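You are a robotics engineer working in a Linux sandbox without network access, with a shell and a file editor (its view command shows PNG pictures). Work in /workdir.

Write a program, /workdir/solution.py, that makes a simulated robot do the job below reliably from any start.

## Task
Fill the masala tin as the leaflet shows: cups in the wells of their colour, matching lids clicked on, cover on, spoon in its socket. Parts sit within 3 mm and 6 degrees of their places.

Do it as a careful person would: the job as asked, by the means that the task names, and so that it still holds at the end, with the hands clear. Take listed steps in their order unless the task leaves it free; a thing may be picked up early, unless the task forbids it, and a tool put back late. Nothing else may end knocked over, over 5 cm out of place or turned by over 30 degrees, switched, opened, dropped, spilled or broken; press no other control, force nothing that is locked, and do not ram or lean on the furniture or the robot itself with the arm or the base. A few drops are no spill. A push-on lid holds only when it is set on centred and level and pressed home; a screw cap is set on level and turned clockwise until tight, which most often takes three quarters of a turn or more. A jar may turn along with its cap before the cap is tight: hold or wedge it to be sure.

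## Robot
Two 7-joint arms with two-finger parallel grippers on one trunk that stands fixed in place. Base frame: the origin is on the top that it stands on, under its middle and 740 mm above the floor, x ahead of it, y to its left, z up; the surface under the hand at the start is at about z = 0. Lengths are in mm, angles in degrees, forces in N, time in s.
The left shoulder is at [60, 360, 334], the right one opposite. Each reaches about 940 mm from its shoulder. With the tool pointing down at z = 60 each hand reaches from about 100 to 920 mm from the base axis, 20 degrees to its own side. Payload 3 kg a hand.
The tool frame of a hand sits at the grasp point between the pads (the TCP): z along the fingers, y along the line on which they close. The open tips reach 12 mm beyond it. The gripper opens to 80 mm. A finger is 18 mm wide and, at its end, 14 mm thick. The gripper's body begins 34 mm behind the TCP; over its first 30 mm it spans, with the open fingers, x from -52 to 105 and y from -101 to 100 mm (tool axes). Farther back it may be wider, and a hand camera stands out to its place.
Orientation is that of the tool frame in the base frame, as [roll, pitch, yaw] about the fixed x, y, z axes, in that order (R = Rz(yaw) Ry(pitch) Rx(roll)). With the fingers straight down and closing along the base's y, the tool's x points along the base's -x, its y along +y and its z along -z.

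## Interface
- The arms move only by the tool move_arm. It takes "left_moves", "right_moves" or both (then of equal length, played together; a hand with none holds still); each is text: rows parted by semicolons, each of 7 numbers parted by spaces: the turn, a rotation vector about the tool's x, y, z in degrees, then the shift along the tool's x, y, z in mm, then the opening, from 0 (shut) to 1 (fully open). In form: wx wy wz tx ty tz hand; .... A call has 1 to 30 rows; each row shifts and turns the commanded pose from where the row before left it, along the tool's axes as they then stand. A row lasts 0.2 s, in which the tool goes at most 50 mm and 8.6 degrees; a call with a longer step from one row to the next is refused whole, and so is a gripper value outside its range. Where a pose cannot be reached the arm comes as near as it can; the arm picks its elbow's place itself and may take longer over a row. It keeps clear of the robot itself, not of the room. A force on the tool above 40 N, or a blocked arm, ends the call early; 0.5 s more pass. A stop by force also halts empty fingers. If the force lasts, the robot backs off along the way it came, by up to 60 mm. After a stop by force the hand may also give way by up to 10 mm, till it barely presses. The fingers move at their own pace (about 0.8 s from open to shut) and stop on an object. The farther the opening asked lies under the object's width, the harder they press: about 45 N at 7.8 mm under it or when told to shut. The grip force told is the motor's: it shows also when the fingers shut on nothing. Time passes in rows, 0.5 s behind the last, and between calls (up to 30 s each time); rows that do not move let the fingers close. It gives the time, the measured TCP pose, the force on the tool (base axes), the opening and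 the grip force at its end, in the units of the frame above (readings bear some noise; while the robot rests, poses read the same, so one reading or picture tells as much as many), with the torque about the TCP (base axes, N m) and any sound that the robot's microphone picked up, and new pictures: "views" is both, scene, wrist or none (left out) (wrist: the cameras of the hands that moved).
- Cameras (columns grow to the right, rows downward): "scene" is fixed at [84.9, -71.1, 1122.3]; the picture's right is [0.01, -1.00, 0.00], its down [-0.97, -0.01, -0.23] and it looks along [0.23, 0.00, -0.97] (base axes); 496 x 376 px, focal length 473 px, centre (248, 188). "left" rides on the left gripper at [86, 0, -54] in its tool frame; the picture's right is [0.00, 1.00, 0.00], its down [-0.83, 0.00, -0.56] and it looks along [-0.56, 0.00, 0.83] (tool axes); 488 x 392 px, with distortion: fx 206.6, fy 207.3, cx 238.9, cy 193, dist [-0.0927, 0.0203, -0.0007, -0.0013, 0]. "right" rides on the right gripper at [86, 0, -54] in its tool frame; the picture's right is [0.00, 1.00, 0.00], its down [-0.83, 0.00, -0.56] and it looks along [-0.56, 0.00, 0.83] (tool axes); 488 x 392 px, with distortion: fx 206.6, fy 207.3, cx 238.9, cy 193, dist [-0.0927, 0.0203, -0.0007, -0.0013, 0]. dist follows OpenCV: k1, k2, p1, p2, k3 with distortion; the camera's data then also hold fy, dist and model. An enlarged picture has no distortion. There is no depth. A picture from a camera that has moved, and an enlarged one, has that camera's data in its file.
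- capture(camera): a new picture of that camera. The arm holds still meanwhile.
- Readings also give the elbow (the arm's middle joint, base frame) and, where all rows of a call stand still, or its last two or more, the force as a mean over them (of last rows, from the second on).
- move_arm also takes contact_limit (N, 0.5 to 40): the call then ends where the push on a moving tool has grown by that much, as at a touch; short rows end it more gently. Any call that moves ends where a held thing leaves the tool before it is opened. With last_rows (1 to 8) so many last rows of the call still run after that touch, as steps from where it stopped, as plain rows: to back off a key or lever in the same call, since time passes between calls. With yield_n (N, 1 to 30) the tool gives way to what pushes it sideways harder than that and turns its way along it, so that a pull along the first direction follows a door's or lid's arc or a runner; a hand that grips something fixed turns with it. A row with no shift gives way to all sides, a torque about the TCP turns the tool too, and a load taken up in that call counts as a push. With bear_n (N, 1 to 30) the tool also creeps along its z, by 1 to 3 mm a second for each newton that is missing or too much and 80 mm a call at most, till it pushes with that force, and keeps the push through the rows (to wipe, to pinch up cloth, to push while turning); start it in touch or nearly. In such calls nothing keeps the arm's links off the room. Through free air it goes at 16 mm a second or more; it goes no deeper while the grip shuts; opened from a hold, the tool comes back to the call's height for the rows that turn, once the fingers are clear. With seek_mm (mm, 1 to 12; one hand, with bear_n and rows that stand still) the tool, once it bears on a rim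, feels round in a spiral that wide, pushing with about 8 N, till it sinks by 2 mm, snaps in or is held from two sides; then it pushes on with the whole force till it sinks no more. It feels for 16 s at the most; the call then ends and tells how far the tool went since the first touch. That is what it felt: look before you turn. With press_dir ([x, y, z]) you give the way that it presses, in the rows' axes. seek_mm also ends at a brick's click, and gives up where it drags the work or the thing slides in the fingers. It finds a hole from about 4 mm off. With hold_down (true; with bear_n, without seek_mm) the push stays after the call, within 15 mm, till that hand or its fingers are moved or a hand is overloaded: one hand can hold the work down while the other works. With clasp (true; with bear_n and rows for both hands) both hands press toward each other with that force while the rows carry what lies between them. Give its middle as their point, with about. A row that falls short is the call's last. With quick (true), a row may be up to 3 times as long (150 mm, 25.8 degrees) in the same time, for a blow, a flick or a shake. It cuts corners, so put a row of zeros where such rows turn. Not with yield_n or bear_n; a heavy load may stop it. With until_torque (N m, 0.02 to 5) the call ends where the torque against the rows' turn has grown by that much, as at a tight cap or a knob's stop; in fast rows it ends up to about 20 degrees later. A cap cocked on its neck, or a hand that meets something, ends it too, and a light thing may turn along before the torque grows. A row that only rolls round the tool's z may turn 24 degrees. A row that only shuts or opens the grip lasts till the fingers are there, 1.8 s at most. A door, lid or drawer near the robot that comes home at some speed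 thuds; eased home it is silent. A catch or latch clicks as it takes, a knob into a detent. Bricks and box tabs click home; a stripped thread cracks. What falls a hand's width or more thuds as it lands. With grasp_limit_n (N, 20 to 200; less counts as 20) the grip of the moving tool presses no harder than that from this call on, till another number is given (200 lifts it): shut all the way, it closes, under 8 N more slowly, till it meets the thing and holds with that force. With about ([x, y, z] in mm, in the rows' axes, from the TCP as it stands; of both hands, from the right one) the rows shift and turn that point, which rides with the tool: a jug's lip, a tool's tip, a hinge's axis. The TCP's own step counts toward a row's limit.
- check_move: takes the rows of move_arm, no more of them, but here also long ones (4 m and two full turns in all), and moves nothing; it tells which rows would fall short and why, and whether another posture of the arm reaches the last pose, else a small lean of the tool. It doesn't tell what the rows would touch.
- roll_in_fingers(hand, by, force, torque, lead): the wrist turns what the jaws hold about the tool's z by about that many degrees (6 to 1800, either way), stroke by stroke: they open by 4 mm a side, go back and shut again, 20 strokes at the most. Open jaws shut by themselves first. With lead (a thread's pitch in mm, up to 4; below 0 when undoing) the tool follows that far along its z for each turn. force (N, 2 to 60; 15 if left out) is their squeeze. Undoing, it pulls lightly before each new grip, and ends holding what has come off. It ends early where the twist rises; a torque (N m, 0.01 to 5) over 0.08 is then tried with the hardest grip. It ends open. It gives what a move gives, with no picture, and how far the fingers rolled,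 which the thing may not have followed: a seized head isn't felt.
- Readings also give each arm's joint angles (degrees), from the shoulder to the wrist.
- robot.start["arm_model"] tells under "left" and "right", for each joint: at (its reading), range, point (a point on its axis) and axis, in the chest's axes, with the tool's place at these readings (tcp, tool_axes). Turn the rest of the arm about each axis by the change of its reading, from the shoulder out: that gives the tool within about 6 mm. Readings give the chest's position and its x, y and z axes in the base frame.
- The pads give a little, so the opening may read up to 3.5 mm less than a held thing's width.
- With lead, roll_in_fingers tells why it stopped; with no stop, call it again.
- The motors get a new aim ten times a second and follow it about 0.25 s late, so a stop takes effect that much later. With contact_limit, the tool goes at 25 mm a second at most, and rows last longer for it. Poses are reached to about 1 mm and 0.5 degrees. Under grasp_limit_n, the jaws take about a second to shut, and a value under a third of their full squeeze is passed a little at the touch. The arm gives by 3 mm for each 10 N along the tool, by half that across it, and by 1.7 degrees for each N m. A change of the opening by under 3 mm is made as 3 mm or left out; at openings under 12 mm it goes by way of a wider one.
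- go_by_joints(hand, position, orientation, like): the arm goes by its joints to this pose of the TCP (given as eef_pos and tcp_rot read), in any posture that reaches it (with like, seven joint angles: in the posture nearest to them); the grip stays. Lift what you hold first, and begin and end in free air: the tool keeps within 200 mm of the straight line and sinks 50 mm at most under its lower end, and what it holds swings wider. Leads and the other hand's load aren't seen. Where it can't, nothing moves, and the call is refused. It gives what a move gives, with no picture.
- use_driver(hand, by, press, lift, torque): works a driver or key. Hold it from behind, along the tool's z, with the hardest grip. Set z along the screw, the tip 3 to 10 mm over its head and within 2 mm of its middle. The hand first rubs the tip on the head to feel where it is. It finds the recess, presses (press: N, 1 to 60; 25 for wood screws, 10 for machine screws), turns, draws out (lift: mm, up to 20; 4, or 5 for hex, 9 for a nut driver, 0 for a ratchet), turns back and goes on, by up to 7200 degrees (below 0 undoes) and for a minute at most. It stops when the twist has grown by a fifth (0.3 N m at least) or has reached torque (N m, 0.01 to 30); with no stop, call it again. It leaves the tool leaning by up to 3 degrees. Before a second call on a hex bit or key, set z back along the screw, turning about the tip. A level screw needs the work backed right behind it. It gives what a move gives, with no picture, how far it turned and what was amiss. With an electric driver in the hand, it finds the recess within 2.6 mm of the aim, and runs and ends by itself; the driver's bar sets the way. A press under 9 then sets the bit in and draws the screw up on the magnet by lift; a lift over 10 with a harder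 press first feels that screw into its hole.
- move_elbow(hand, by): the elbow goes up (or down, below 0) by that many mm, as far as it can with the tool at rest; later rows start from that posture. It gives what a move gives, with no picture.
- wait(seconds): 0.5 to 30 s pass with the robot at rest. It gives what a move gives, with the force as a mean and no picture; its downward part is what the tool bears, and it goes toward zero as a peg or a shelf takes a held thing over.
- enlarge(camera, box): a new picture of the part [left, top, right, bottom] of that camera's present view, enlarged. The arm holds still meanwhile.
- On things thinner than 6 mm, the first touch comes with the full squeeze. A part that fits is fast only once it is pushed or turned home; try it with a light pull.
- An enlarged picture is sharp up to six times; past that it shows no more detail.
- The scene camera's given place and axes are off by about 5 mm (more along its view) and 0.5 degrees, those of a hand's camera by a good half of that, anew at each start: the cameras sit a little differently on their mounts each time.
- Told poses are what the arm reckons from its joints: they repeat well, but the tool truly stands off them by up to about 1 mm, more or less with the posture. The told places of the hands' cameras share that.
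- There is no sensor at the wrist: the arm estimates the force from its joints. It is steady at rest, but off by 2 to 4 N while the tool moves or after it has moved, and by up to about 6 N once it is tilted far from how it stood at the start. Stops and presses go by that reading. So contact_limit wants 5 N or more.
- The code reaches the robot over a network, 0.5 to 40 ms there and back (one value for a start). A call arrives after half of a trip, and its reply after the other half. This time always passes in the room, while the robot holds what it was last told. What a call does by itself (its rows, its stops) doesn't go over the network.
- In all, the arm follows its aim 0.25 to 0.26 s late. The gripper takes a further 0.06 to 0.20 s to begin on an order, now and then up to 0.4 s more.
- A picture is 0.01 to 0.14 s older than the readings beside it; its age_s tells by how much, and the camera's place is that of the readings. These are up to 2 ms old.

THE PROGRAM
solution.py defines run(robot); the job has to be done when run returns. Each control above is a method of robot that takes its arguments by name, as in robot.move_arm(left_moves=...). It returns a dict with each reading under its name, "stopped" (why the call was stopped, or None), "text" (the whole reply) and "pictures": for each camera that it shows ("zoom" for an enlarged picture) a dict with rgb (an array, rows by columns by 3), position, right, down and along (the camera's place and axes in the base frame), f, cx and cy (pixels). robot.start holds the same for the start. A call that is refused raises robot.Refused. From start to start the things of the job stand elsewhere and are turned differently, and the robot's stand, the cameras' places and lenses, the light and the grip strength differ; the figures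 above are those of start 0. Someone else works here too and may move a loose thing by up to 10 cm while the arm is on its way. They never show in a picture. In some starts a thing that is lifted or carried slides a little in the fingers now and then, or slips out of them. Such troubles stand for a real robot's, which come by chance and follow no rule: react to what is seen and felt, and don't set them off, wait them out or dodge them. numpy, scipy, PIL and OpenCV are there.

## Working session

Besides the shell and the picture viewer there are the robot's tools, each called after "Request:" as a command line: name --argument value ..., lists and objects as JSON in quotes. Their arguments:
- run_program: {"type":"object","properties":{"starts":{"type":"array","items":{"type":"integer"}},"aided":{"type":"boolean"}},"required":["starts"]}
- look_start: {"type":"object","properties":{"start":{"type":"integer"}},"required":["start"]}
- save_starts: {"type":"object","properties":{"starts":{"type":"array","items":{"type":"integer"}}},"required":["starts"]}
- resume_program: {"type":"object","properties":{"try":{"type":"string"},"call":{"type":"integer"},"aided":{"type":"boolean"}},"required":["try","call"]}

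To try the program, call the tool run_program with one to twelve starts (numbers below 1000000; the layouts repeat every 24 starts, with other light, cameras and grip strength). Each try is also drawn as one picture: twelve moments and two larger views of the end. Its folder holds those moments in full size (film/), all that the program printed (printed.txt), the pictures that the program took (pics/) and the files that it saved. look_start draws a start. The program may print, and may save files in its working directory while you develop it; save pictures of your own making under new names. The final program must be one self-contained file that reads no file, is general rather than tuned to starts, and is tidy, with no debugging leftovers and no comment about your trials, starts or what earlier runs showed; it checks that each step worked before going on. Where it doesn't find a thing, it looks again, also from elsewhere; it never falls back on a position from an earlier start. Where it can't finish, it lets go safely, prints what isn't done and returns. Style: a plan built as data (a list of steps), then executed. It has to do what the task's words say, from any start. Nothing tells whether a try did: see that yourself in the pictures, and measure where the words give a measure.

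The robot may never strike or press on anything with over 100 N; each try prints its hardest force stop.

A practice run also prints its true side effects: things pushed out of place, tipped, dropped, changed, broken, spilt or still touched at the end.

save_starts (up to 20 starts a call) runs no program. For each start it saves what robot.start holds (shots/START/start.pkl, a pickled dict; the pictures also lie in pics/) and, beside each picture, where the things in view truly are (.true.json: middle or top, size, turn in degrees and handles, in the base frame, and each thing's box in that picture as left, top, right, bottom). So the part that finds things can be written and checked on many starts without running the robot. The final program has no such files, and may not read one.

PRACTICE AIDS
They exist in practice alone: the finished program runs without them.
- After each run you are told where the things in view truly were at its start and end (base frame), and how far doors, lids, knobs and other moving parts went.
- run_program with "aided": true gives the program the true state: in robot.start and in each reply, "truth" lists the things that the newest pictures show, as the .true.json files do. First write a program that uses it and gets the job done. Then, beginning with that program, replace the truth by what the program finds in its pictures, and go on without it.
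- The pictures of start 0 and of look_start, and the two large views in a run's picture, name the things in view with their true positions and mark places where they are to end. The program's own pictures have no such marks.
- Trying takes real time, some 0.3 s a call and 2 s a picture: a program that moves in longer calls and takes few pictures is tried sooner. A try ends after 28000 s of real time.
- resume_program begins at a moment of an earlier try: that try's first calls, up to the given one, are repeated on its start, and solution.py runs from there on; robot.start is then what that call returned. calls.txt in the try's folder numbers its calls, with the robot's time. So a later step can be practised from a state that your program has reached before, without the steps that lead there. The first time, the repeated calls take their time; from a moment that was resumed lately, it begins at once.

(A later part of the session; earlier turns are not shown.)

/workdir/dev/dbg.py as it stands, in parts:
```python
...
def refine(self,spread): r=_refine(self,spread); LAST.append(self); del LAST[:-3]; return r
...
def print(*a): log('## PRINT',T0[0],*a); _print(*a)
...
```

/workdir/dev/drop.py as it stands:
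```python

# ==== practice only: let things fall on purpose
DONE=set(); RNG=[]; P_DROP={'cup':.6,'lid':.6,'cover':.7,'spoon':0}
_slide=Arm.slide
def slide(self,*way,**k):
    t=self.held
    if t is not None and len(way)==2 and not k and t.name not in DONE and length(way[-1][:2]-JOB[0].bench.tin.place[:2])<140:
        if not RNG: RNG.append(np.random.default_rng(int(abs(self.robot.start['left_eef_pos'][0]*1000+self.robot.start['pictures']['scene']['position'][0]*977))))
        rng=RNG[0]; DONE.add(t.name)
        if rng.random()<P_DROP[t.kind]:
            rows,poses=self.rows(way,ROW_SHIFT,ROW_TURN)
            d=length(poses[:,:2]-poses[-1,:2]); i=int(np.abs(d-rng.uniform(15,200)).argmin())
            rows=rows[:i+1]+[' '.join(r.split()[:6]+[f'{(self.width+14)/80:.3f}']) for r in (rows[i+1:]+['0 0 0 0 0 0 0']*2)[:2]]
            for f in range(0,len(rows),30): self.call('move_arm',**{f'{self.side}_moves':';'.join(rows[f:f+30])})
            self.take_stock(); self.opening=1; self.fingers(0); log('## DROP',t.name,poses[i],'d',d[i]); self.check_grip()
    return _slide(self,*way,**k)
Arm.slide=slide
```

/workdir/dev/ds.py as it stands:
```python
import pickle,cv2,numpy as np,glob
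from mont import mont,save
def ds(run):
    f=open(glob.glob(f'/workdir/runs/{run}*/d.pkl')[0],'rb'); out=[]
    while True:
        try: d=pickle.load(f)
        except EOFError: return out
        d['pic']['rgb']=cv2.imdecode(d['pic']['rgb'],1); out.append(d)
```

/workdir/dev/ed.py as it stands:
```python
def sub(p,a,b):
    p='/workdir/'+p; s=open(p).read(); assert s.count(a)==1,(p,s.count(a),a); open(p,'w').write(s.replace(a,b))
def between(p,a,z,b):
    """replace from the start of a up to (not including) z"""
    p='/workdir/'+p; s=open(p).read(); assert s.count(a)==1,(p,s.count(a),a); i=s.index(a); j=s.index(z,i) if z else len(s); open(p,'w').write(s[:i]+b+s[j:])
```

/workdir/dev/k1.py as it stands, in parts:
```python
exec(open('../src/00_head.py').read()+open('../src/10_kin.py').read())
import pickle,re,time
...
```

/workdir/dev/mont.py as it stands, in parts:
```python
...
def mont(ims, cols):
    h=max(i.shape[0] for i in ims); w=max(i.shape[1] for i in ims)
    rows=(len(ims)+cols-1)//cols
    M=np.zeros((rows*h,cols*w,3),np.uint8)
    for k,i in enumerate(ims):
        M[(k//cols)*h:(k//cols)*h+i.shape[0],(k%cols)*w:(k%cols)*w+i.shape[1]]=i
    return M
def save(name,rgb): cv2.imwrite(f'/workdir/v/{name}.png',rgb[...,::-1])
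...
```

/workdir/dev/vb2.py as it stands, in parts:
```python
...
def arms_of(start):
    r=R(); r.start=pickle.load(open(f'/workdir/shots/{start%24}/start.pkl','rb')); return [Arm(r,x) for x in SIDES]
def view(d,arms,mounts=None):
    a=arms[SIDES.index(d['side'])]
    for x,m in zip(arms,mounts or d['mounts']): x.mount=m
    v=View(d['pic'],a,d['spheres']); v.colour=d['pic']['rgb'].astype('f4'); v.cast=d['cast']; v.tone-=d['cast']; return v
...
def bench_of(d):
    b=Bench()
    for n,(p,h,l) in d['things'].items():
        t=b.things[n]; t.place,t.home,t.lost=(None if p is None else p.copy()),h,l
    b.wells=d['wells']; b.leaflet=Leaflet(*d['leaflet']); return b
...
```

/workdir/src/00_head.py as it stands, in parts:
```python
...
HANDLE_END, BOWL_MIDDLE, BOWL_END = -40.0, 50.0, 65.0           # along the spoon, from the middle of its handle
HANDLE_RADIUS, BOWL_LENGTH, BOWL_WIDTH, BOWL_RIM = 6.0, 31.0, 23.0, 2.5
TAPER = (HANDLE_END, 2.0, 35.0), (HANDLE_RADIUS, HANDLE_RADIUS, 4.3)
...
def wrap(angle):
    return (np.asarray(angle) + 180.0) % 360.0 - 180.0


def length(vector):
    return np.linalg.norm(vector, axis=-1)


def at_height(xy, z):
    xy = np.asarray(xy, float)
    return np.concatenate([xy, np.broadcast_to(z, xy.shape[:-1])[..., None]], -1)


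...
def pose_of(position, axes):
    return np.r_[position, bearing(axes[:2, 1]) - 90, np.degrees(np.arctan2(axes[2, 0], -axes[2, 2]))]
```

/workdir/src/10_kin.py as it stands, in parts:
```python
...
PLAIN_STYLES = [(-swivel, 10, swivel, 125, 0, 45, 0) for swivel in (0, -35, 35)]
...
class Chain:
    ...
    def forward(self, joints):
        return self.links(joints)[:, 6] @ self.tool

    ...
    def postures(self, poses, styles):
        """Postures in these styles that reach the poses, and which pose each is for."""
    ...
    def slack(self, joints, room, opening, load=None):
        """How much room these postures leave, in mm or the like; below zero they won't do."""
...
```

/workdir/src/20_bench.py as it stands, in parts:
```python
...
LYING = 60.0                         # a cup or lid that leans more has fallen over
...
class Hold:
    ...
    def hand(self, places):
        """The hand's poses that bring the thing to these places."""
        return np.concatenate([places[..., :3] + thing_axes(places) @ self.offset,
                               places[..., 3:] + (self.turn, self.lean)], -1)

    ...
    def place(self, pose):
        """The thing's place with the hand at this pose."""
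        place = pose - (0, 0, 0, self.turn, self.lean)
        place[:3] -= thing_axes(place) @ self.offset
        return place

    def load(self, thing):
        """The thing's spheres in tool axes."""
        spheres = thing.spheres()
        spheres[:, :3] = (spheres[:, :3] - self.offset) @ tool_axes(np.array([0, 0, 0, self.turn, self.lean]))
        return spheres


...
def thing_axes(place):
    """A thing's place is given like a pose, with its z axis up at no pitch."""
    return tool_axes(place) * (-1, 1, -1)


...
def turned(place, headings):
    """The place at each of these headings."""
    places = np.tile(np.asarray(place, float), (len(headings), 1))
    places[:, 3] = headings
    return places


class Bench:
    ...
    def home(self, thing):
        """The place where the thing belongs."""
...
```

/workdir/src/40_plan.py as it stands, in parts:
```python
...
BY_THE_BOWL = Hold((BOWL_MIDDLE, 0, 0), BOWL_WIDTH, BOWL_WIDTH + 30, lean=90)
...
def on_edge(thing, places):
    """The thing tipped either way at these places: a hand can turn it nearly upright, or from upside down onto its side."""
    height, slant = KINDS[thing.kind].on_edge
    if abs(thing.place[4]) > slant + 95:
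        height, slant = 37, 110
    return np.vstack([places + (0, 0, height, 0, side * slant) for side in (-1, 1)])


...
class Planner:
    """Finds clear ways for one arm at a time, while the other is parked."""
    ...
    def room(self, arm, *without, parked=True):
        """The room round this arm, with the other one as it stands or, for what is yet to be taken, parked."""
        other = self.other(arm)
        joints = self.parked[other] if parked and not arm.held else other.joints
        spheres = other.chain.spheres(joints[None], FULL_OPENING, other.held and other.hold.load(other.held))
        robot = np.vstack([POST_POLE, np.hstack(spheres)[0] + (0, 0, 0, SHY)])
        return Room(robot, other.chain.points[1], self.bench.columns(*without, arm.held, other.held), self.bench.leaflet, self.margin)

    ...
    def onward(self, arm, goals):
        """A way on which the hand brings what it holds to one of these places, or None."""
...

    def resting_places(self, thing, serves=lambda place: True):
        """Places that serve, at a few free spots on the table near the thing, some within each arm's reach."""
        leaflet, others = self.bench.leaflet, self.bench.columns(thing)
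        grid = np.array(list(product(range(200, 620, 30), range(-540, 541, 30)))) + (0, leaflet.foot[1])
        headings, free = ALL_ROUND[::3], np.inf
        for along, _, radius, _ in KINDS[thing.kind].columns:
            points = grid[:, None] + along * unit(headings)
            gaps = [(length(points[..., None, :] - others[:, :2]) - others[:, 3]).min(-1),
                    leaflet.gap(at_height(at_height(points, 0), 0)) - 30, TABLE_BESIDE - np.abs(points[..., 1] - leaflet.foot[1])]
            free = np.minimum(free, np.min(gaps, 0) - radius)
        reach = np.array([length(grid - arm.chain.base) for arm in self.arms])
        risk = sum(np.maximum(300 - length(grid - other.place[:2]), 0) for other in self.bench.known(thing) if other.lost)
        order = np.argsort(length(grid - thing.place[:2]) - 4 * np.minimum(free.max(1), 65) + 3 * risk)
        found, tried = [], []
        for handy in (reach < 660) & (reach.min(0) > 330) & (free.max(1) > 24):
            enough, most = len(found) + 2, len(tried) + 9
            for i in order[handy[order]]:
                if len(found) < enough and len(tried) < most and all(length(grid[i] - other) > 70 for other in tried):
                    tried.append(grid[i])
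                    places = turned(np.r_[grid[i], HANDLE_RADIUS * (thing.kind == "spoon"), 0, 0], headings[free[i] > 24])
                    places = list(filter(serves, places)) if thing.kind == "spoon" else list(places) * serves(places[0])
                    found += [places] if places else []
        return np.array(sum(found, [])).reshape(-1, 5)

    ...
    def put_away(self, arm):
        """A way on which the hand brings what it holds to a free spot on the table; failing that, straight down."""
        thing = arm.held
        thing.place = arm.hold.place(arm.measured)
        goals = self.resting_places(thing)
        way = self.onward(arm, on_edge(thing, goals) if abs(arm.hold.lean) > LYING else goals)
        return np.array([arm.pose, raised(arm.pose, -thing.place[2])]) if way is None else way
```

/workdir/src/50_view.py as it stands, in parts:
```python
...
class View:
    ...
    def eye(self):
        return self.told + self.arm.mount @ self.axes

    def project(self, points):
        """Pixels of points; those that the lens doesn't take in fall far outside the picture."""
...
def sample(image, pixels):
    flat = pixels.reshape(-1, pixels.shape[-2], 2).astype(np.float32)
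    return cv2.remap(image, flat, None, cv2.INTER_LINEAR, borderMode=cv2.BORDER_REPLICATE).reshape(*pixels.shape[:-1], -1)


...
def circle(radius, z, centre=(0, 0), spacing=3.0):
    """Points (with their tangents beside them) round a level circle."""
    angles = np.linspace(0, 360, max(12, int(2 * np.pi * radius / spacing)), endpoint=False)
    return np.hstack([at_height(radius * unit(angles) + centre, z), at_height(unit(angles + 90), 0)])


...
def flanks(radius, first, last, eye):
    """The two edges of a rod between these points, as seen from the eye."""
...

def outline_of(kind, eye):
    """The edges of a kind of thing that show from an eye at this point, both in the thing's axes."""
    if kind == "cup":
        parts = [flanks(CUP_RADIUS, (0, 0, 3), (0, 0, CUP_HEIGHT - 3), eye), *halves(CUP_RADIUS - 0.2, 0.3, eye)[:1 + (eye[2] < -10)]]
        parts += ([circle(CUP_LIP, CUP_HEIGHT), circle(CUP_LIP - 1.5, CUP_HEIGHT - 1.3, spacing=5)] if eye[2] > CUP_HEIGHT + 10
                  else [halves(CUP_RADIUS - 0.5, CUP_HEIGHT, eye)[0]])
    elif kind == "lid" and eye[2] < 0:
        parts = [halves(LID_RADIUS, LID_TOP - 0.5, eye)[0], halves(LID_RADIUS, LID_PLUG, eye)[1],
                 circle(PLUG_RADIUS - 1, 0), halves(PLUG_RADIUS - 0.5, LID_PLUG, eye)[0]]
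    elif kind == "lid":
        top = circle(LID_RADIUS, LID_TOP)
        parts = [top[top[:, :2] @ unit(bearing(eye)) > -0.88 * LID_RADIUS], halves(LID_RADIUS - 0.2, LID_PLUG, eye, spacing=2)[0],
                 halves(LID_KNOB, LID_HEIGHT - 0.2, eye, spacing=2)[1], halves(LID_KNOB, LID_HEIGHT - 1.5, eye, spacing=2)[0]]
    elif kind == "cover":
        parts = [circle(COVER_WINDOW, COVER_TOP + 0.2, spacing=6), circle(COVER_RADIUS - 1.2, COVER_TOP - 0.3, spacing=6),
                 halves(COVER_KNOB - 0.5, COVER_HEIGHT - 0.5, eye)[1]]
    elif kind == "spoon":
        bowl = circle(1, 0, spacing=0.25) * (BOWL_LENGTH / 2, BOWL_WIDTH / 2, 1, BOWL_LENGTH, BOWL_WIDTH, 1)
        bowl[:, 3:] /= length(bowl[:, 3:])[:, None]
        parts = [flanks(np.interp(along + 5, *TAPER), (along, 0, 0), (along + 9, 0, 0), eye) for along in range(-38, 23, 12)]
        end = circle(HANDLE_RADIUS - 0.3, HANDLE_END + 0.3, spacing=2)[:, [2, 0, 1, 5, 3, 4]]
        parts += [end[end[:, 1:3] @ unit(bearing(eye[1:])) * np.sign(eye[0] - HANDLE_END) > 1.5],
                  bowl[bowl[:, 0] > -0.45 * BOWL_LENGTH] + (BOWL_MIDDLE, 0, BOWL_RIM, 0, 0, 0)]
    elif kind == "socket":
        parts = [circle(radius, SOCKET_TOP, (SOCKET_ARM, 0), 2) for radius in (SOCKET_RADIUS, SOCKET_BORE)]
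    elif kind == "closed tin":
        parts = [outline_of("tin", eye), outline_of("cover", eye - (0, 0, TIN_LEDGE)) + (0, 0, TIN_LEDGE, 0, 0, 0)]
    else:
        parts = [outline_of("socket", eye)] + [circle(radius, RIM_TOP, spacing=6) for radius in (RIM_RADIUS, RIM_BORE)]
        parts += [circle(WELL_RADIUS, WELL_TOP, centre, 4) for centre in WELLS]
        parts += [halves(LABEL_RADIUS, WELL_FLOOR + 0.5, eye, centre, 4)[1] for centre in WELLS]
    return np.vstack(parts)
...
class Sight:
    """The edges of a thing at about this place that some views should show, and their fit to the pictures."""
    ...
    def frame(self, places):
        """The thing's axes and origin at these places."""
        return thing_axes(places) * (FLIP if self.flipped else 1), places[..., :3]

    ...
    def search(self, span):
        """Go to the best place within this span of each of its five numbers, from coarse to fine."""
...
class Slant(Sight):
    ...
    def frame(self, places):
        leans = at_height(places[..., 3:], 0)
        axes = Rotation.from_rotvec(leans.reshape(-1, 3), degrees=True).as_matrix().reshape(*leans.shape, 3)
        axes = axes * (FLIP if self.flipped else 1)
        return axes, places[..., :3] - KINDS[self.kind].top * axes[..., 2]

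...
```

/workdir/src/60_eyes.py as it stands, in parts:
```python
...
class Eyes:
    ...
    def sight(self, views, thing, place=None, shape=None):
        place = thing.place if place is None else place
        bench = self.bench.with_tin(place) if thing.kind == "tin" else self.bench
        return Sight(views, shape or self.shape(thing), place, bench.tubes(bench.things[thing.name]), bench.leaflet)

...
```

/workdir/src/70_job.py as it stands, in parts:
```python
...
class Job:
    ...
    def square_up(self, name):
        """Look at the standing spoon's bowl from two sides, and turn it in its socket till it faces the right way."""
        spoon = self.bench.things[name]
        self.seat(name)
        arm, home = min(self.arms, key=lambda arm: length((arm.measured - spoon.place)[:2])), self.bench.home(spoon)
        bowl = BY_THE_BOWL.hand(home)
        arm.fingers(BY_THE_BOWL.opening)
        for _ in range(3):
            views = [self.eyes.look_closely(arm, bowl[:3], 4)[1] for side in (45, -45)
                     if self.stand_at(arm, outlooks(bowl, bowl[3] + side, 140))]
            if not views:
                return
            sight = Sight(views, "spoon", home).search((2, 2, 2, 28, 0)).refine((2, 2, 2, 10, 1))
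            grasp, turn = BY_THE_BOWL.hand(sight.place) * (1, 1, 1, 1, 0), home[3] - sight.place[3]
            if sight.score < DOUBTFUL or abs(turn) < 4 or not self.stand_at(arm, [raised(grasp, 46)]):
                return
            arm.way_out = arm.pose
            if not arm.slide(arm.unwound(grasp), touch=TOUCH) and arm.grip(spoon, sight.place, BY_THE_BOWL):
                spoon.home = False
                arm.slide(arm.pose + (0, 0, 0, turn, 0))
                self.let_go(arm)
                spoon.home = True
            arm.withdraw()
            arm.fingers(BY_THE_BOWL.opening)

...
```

```bash
cd /workdir && sed -n '/STEP spoon facing/,$p' runs/033_start50/log.txt | cut -c1-120 | head -48 | grep -v pic; cat > dev/q6.py <<'E'
from vb2 import *
run='033_start50'; D=ds(run); A=arms_of(50); ims=[]
S=[d for d in D if d['tag'].startswith('spoon facing')]
for i in range(0,len(S),4):
    V=[]
    for w,d in (S[i:i+2],S[i+2:i+4]):
        v=view(d,A); v.tone-=w['cast']; V.append(v)
    b=bench_of(d); p=b.home(b.things['spoon']); s=Sight(V,'spoon',p).search((2,2,2,28,0)).refine((2,2,2,10,1)); print(p,s.place-p,s.score,d['truth']['spoon']['yaw'],d['truth']['tin']['yaw'])
d=[d for d in D if d['held']=='spoon' and d['side']=='left'][-1]; arms=A; b=bench_of(d)
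b.things['spoon'].home=False
for a,j in zip(arms,d['joints']):
    a.joints=j; T=a.chain.forward(j[None])[0]; a.pose=a.measured=pose_of(T[:3,3],T[:3,:3])
P=Planner(arms,b); a=arms[0]; sp=b.things['spoon']; a.held=sp; a.hold=BY_THE_BOWL; sp.place=a.hold.place(a.measured)
g=P.resting_places(sp); print(a.joints,np.unique(g[:,:2],axis=0),len(g))
e=a.hold.hand(on_edge(sp,g)); j,w=a.chain.postures(e,PLAIN_STYLES); sl=a.chain.slack(j,P.room(a,sp),32); print(e[np.unique(w[sl>0])])
print(P.onward(a,on_edge(sp,g)))
E
dev/py q6.py
```

```text
# STEP spoon facing as shown 418.10
      l move 419.20 [320.4,-341.8,126.4,282.1,-0.0] F [0.4,0.9,-3.1] w 53.30  
   refused go_by_joints ed: it found no way there; nothing moved [304.8,-328.5,140.0]
   refused go_by_joints ed: it found no way there; nothing moved [307.5,-332.9,132.6]
      l go_b 420.20 [312.6,-337.5,128.1,294.8,0.2] F [-0.6,-1.2,-3.8] w 53.30  
   refused go_by_joints ed: it found no way there; nothing moved [304.8,-328.5,140.0]
   refused go_by_joints ed: it found no way there; nothing moved [307.5,-332.9,132.6]
      l move 421.20 [307.3,-332.3,132.2,308.0,0.2] F [-0.8,0.2,-2.1] w 53.30  
   refused go_by_joints ed: it found no way there; nothing moved [304.8,-328.5,140.0]
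      l move 422.20 [305.0,-328.8,140.1,321.1,0.0] F [1.4,1.1,-0.5] w 53.30  
      l go_b 425.40 [333.0,-325.6,139.7,231.1,-0.1] F [0.8,1.9,-2.0] w 53.30  
      l go_b 427.70 [320.0,-341.1,137.9,282.1,0.2] F [1.9,1.5,-2.8] w 53.30  
      l move 430.00 [320.1,-341.4,92.7,281.9,-0.1] F [1.3,-1.4,-1.7] w 53.30 {'contact_limit': 8.0} 
      l move 431.10 [320.1,-341.4,92.7,281.9,-0.1] F [1.3,-1.5,-1.7] w 21.40  
      l move 431.90 [320.3,-341.3,92.8,275.8,-0.1] F [0.8,-0.2,-1.0] w 21.40  
      l move 432.80 [320.4,-341.8,92.6,275.8,-0.1] F [0.8,-0.5,-0.8] w 30.40  
      l move 433.70 [320.4,-341.6,122.9,275.8,-0.1] F [1.6,0.2,-0.5] w 30.40  
      l move 434.90 [320.4,-341.6,122.6,275.8,-0.1] F [1.7,0.2,-0.6] w 53.30  
   refused go_by_joints ed: it found no way there; nothing moved [304.8,-328.5,140.0]
   refused go_by_joints ed: it found no way there; nothing moved [312.1,-335.5,131.2]
      l go_b 435.90 [315.9,-338.8,126.9,287.1,-0.2] F [1.6,0.4,-1.1] w 53.30  
   refused go_by_joints ed: it found no way there; nothing moved [304.8,-328.5,140.0]
   refused go_by_joints ed: it found no way there; nothing moved [308.4,-332.1,135.6]
   refused go_by_joints ed: it found no way there; nothing moved [312.1,-335.5,131.2]
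      l move 437.00 [311.6,-335.2,131.1,298.4,0.2] F [1.4,0.9,-1.5] w 53.30  
   refused go_by_joints ed: it found no way there; nothing moved [304.8,-328.5,140.0]
   refused go_by_joints ed: it found no way there; nothing moved [308.4,-332.1,135.6]
      l move 438.00 [308.3,-331.9,136.3,309.6,0.0] F [0.3,-0.8,-2.5] w 53.30  
   refused go_by_joints ed: it found no way there; nothing moved [304.8,-328.5,140.0]
      l move 438.90 [304.5,-328.8,140.2,321.1,0.1] F [1.3,-2.5,-1.9] w 53.30  
      l go_b 442.10 [333.1,-325.7,139.6,231.1,0.2] F [-1.0,-0.3,0.0] w 53.30  
      l go_b 444.20 [320.2,-341.0,140.4,270.9,0.1] F [-0.5,0.9,-2.4] w 53.30  
      l move 446.60 [320.5,-341.3,94.4,270.8,0.0] F [-1.4,0.4,-0.4] w 53.30 {'contact_limit': 8.0} 
      l move 448.20 [320.5,-341.3,94.5,270.8,0.0] F [-1.2,0.6,-0.1] w 21.20  
      l move 448.90 [320.6,-341.2,94.5,276.0,0.0] F [-1.1,0.2,0.4] w 21.20  
      l move 449.90 [320.6,-341.2,94.4,275.9,0.0] F [-0.9,0.2,0.2] w 30.20  
      l move 450.80 [320.5,-341.1,124.7,276.0,0.0] F [2.0,0.0,-1.3] w 30.20  
      l move 451.90 [320.5,-341.2,124.5,276.0,0.0] F [2.0,-0.1,-1.3] w 53.30  
   refused go_by_joints ed: it found no way there; nothing moved [304.8,-328.5,140.0]
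   refused go_by_joints ed: it found no way there; nothing moved [312.3,-335.2,132.1]
[ 320.3 -341.1   44.   276.   -90. ] [-0.  -0.8 -1.6  5.9 -0.7] 0.5964669146847457 -77.0 -83.0
[ 320.3 -341.1   44.   276.   -90. ] [ 0.1 -1.   0.4 -5.1 -1.2] 0.5656602512817116 -83.0 -83.0
[ 320.3 -341.1   44.   276.   -90. ] [ 0.3 -0.7  0.1  0.7 -0.8] 0.5519827428193808 -78.0 -83.0
[ 58.2  45.6  16.9  72.7 -13.5  63.6  -7.6] [[ 380. -510.]
 [ 410. -420.]
 [ 410.  -90.]
 [ 470. -150.]] 20
[]
None
```

```bash
cd /workdir && cat > dev/e.py <<'E'
from ed import *
between('src/40_plan.py','        goals = self.resting_places(thing)\n','        return np.array([arm.pose, raised','''        def way_to(places):
            return self.onward(arm, on_edge(thing, places) if abs(arm.hold.lean) > LYING else places)

        way = way_to(self.resting_places(thing, lambda place: thing.kind != "spoon" or way_to(place[None]) is not None))
''')
sub('src/40_plan.py','''        thing.place = arm.hold.place(arm.measured)
        def way_to''','''        thing.place = arm.hold.place(arm.measured)

        def way_to''')
sub('src/40_plan.py','def resting_places(self, thing, serves=lambda place: True):','def resting_places(self, thing, serves):')
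E
dev/py e.py; cat > dev/q7.py <<'E'
from vb2 import *
import vb2
from scipy.optimize import minimize
f='/tmp/roll2.pkl'
import os
if not os.path.exists(f):
    out=[]
    for run in sorted(glob.glob('/workdir/runs/033*')):
        D=[d for d in ds(run.split('/')[-1]) if d['tag'].startswith('spoon facing')]
        out+=[(run[-11:],D[i:i+4]) for i in range(0,len(D),4)]
    pickle.dump(out,open(f,'wb'))
C=[]
for run,D in pickle.load(open('/tmp/roll.pkl','rb'))+pickle.load(open(f,'rb')):
    A=arms_of(int(run[9:])); b=bench_of(D[0]); p=b.home(b.things['spoon']); true=float(wrap(D[-1]['truth']['spoon']['yaw']-p[3])); V={}
    for w,d in zip(D[::2],D[1::2]):
        if abs(d['pose'][2]-140)<3: v=view(d,A); v.tone-=w['cast']; V[int(round(float(wrap(d['pose'][3]-p[3]))/5)*5)]=v
    C.append((run,p,true,V))
if __name__=='__main__':
  # mean edge strength on the rim's plane, in the spoon's axes
  g=np.stack(np.meshgrid(np.arange(28,72,.1),np.arange(-16,16,.1),indexing='ij'),-1); ims=[]
  for z in (2.0,3.0,4.0):
    for keys in ((0,),(45,),(-45,)):
        T=0
        for run,p,true,V in C[:7]:
            s=Sight([V[k] for k in (0,45,-45)],'spoon',p+(0,0,0,true,0)).refine((2,2,2,0.01,1)); ax,o=s.frame(s.place)
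            for k in keys:
                t=sample(V[k].tone,V[k].project(o+at_height(g,z)@ax.T)); e=np.hypot(*[length(x) for x in np.gradient(t,axis=(0,1))]); T=T+np.minimum(e,.03)
        im=cv2.cvtColor((255*T/T.max()).astype('u1'),cv2.COLOR_GRAY2RGB); cv2.ellipse(im,(160,220),(115,155),0,0,360,(0,255,0),1); ims.append(im)
  save('a',mont(ims[:6],6))
E
dev/py q7.py
```

```text
(no output)
```

View /workdir/v/a.png

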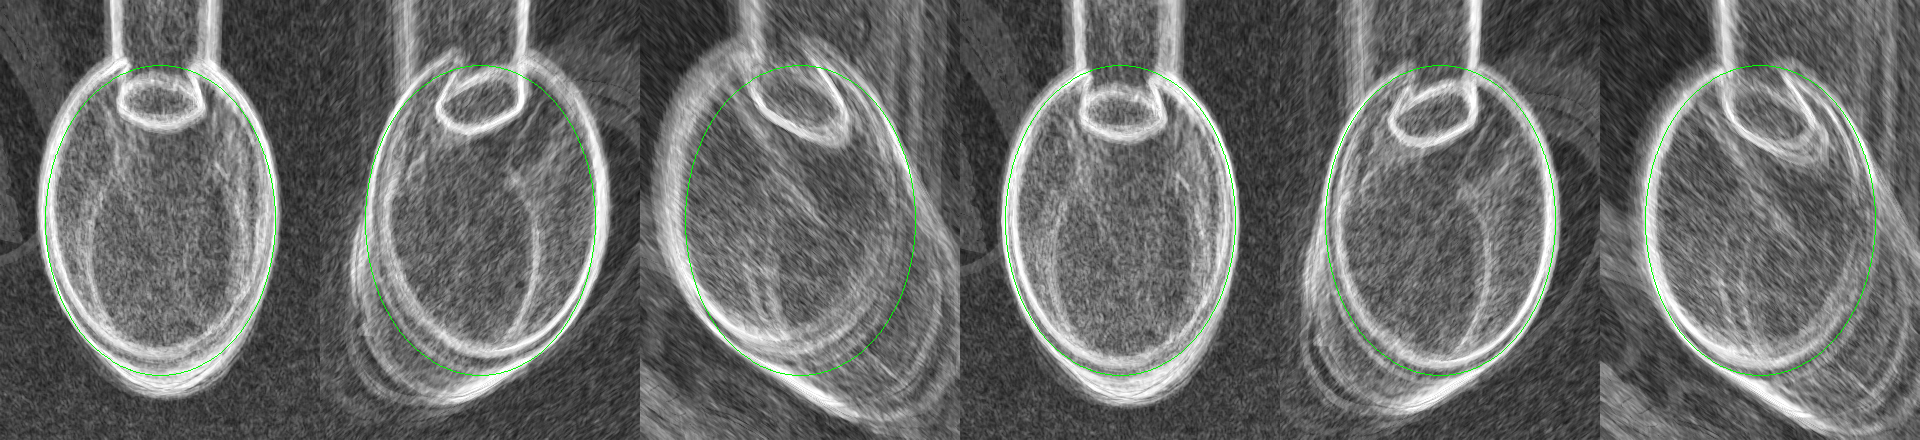

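```bash
cd /workdir && cat > dev/q8.py <<'E'
from q7 import *
import vb2
old=vb2.outline_of; PAR=[3.2,23.4,31.4,21,28.5,50]; MODE=[0]
def oval(L,W,z,c):
    b=circle(1,0,spacing=.12)*(L/2,W/2,1,L,W,1); b[:,3:]/=length(b[:,3:])[:,None]
    return b[b[:,0]>-.4*L]+(c,0,z,0,0,0)
def new(kind,eye):
    if kind!='bowl': return old(kind,eye)
    z,W,L,w,l,c=PAR; o,i=oval(L,W,z,c),oval(l,w,z,c)
    far=lambda b:(b[:,:2]-(c,0))@(eye[:2]-(c,0))<0
    return np.vstack([[o,i],[o[far(o)],i[~far(i)]],[o[far(o)],i],[o[far(o)],o[~far(o)]]][MODE[0]])
vb2.outline_of=new
def fit(V,p,shape='bowl'): return Sight(V,shape,p).search((2,2,2,28,0)).refine((2,2,2,10,1))
def ev(keys,shape='bowl'):
    e=np.array([fit([V[k] for k in keys if k in V],p,shape).place[3]-p[3]-true for run,p,true,V in C if sum(k in V for k in keys)>=min(2,len(keys))]); return f'n {len(e)} mean {e.mean():.1f} sd {e.std():.1f} max {abs(e).max():.1f}'
print('old',ev((45,-45),'spoon'))
def cost(x):
    PAR[:]=x; return -np.mean([Sight([V[k] for k in (0,45,-45) if k in V],'bowl',p+(0,0,0,true,0)).refine((2,2,2,.01,.5)).score for run,p,true,V in C[::2]])
r=minimize(cost,PAR,method='Nelder-Mead',options=dict(maxfev=150,initial_simplex=np.vstack([PAR,np.array(PAR)+.7*np.eye(6)]))); PAR[:]=r.x; print(np.round(r.x,2).tolist(),r.fun)
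for m in range(4):
    MODE[0]=m; print(m,ev((45,-45)),'|',ev((0,45,-45)),'|',ev((0,)),'|',ev((90,-90)))
E
dev/py q8.py
```

```text
old n 20 mean -1.8 sd 2.0 max 6.9
[3.46, 22.94, 31.56, 21.38, 28.27, 49.92] -0.5669961786810632
0 n 20 mean -0.5 sd 1.0 max 2.3 | n 20 mean -0.6 sd 0.9 max 2.3 | n 7 mean 0.6 sd 1.3 max 3.0 | n 7 mean -3.1 sd 5.1 max 9.1
1 n 20 mean -1.1 sd 1.6 max 4.2 | n 20 mean -1.3 sd 1.3 max 4.2 | n 7 mean -3.2 sd 2.2 max 5.5 | n 7 mean -2.9 sd 5.0 max 9.0
2 n 20 mean -1.1 sd 2.2 max 9.7 | n 20 mean -1.1 sd 2.2 max 9.7 | n 7 mean -2.9 sd 2.2 max 5.6 | n 7 mean -3.5 sd 5.4 max 9.3
3 n 20 mean -1.0 sd 1.4 max 4.9 | n 20 mean -1.1 sd 1.4 max 4.9 | n 7 mean -3.1 sd 2.9 max 5.9 | n 7 mean -3.3 sd 5.3 max 9.2
```

```bash
cd /workdir && cat > dev/e.py <<'E'
from ed import *
sub('src/50_view.py','''def outline_of(kind, eye):''','''def bowl_edge(long, wide, spacing):
    """An edge of the rim of the spoon's bowl, but for where the handle joins it."""
    edge = circle(1, 0, spacing=spacing) * (long / 2, wide / 2, 1, long, wide, 1)
    edge[:, 3:] /= length(edge[:, 3:])[:, None]
    return edge[edge[:, 0] > -0.45 * long] + (BOWL_MIDDLE, 0, BOWL_RIM, 0, 0, 0)


def outline_of(kind, eye):''')
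between('src/50_view.py','        bowl = circle(1, 0, spacing=0.25)','        parts = [flanks(np.interp','')
sub('src/50_view.py','''                  bowl[bowl[:, 0] > -0.45 * BOWL_LENGTH] + (BOWL_MIDDLE, 0, BOWL_RIM, 0, 0, 0)]
''','''                  bowl_edge(BOWL_LENGTH, BOWL_WIDTH, 0.25)]
    elif kind == "bowl":
        parts = [bowl_edge(BOWL_LENGTH, BOWL_WIDTH, 0.12), bowl_edge(*BOWL_HOLLOW, 0.12)]
''')
sub('src/00_head.py','HANDLE_RADIUS, BOWL_LENGTH, BOWL_WIDTH, BOWL_RIM = 6.0, 31.0, 23.0, 2.5','HANDLE_RADIUS, BOWL_LENGTH, BOWL_WIDTH, BOWL_RIM, BOWL_HOLLOW = 6.0, 31.4, 23.0, 3.3, (28.3, 21.3)')
sub('src/70_job.py','Sight(views, "spoon", home)','Sight(views, "bowl", home)')
E
dev/py e.py; dev/py q2.py | tail -8;  cat > dev/q9.py <<'E'
from q7 import *
e=np.array([(lambda s:(s.place[3]-p[3]-true,s.score))(Sight([V[k] for k in (45,-45) if k in V],'bowl',p).search((2,2,2,28,0)).refine((2,2,2,10,1))) for run,p,true,V in C]); print(e[:,0],e[:,1].min())
import vb2
S=[]
for run in ('030_start41','030_start43','030_start44','030_start46','030_start47'):
    D=[d for d in ds(run) if 'spoon' in d['tag']]; A=arms_of(int(run[9:]))
    for w,d in zip(D,D[1:]):
        sp=d['things']['spoon']
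        if d['zoom'] and not d['held'] and abs(sp[0][2]-6)<1 and 'spoon' in d['seen']:
            V=[view(w,A),view(d,A)]; V[1].tone-=w['cast']; row=[]
            for vb2.BOWL_RIM in (2.5,3.3):
                s=Sight(V,'spoon',sp[0]).search((8,8,0,8,0)).refine((5,5,0,8,0)); row+=[s.score*100,*((s.place[:3]+thing_axes(s.place)@(12.5,0,0)-d['truth']['spoon']['centre'])@thing_axes(s.place))[:2]]
            S.append(row)
print(np.array(S))
E
dev/py q9.py
```

```text
031_start50 [8.3 0.3 0.1] | 0.47 [ 6.  -0.2  2.2] | 0.55 [ 3.3 -0.2  0.7] | 0.55 [ 3.4 -0.2  0.5] [-0.2 -0.7]
[[ 3.2  0.2 -0. ]
 [ 1.9  0.2  0.7]
 [ 1.1  0.2  0.4]
 [ 1.2  0.1  0.4]] [[1.8 0.4 0.3]
 [1.5 0.5 0.8]
 [0.8 0.5 0.5]
 [0.8 0.4 0.5]]
[-1.3  0.3  1.   0.5 -0.7 -0.5 -1.3 -1.9 -2.   0.5 -0.6  0.  -1.1 -0.3 -5.   0.1 -0.8 -0.5 -1.6 -0.4] 0.41809110706155617
[[80.8  3.2  0.1 79.   1.3  0.3]
 [76.5  1.   0.8 75.6  0.9  0.9]
 [79.1  2.2 -0.3 75.7  0.7  0. ]
 [71.1 -0.2  1.1 71.3  0.5  1.1]
 [74.5 -0.1  1.  75.5 -0.3  0.9]
 [79.7  2.   1.2 78.9  2.1  1.2]
 [74.1  1.3 -0.8 72.9  0.5 -0.8]
 [79.7  2.4  0.3 78.9  2.3  0.3]
 [81.   1.3 -0.2 80.3  0.7 -0.3]]
```

```bash
cd /workdir && cat > dev/q9.py <<'E'
from q7 import *
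def f(V,p):
    return max((Sight(V,'bowl',q).search((1.5,1.5,1.5,0,0)).refine((2,2,2,6,1)) for q in turned(p,p[3]+np.arange(-28,29,4))),key=lambda s:s.score)
t0=time.time()
e=np.array([(lambda s:(s.place[3]-p[3]-true,s.score*100))(f([V[k] for k in (45,-45) if k in V],p)) for run,p,true,V in C]); print(e.T,time.time()-t0)
E
dev/py q9.py
```

```text
[[ 0.   0.1  0.5  0.3 -0.5 -0.4 -0.8 -1.  -2.1  0.4 -0.5  0.1 -0.9 -0.2 -1.7 -0.6 -1.  -0.5 -1.5 -0.1]
 [52.1 58.  64.6 67.6 54.2 52.3 54.6 49.9 48.3 67.3 64.3 61.1 55.3 58.6 42.8 49.7 49.7 57.3 50.  50.1]] 4.3538548946380615
```

```bash
cd /workdir && cat > dev/e.py <<'E'
from ed import *
sub('src/70_job.py','''            sight = Sight(views, "bowl", home).search((2, 2, 2, 28, 0)).refine((2, 2, 2, 10, 1))
''','''            sight = max((Sight(views, "bowl", place).search((1.5, 1.5, 1.5, 0, 0)).refine((2, 2, 2, 6, 1))
                         for place in turned(home, home[3] + np.arange(-32, 33, 4))), key=lambda sight: sight.score)
''')
E
dev/py e.py; dev/mk.sh dev/dbg.py dev/drop.py
```

```text
(no output)
```

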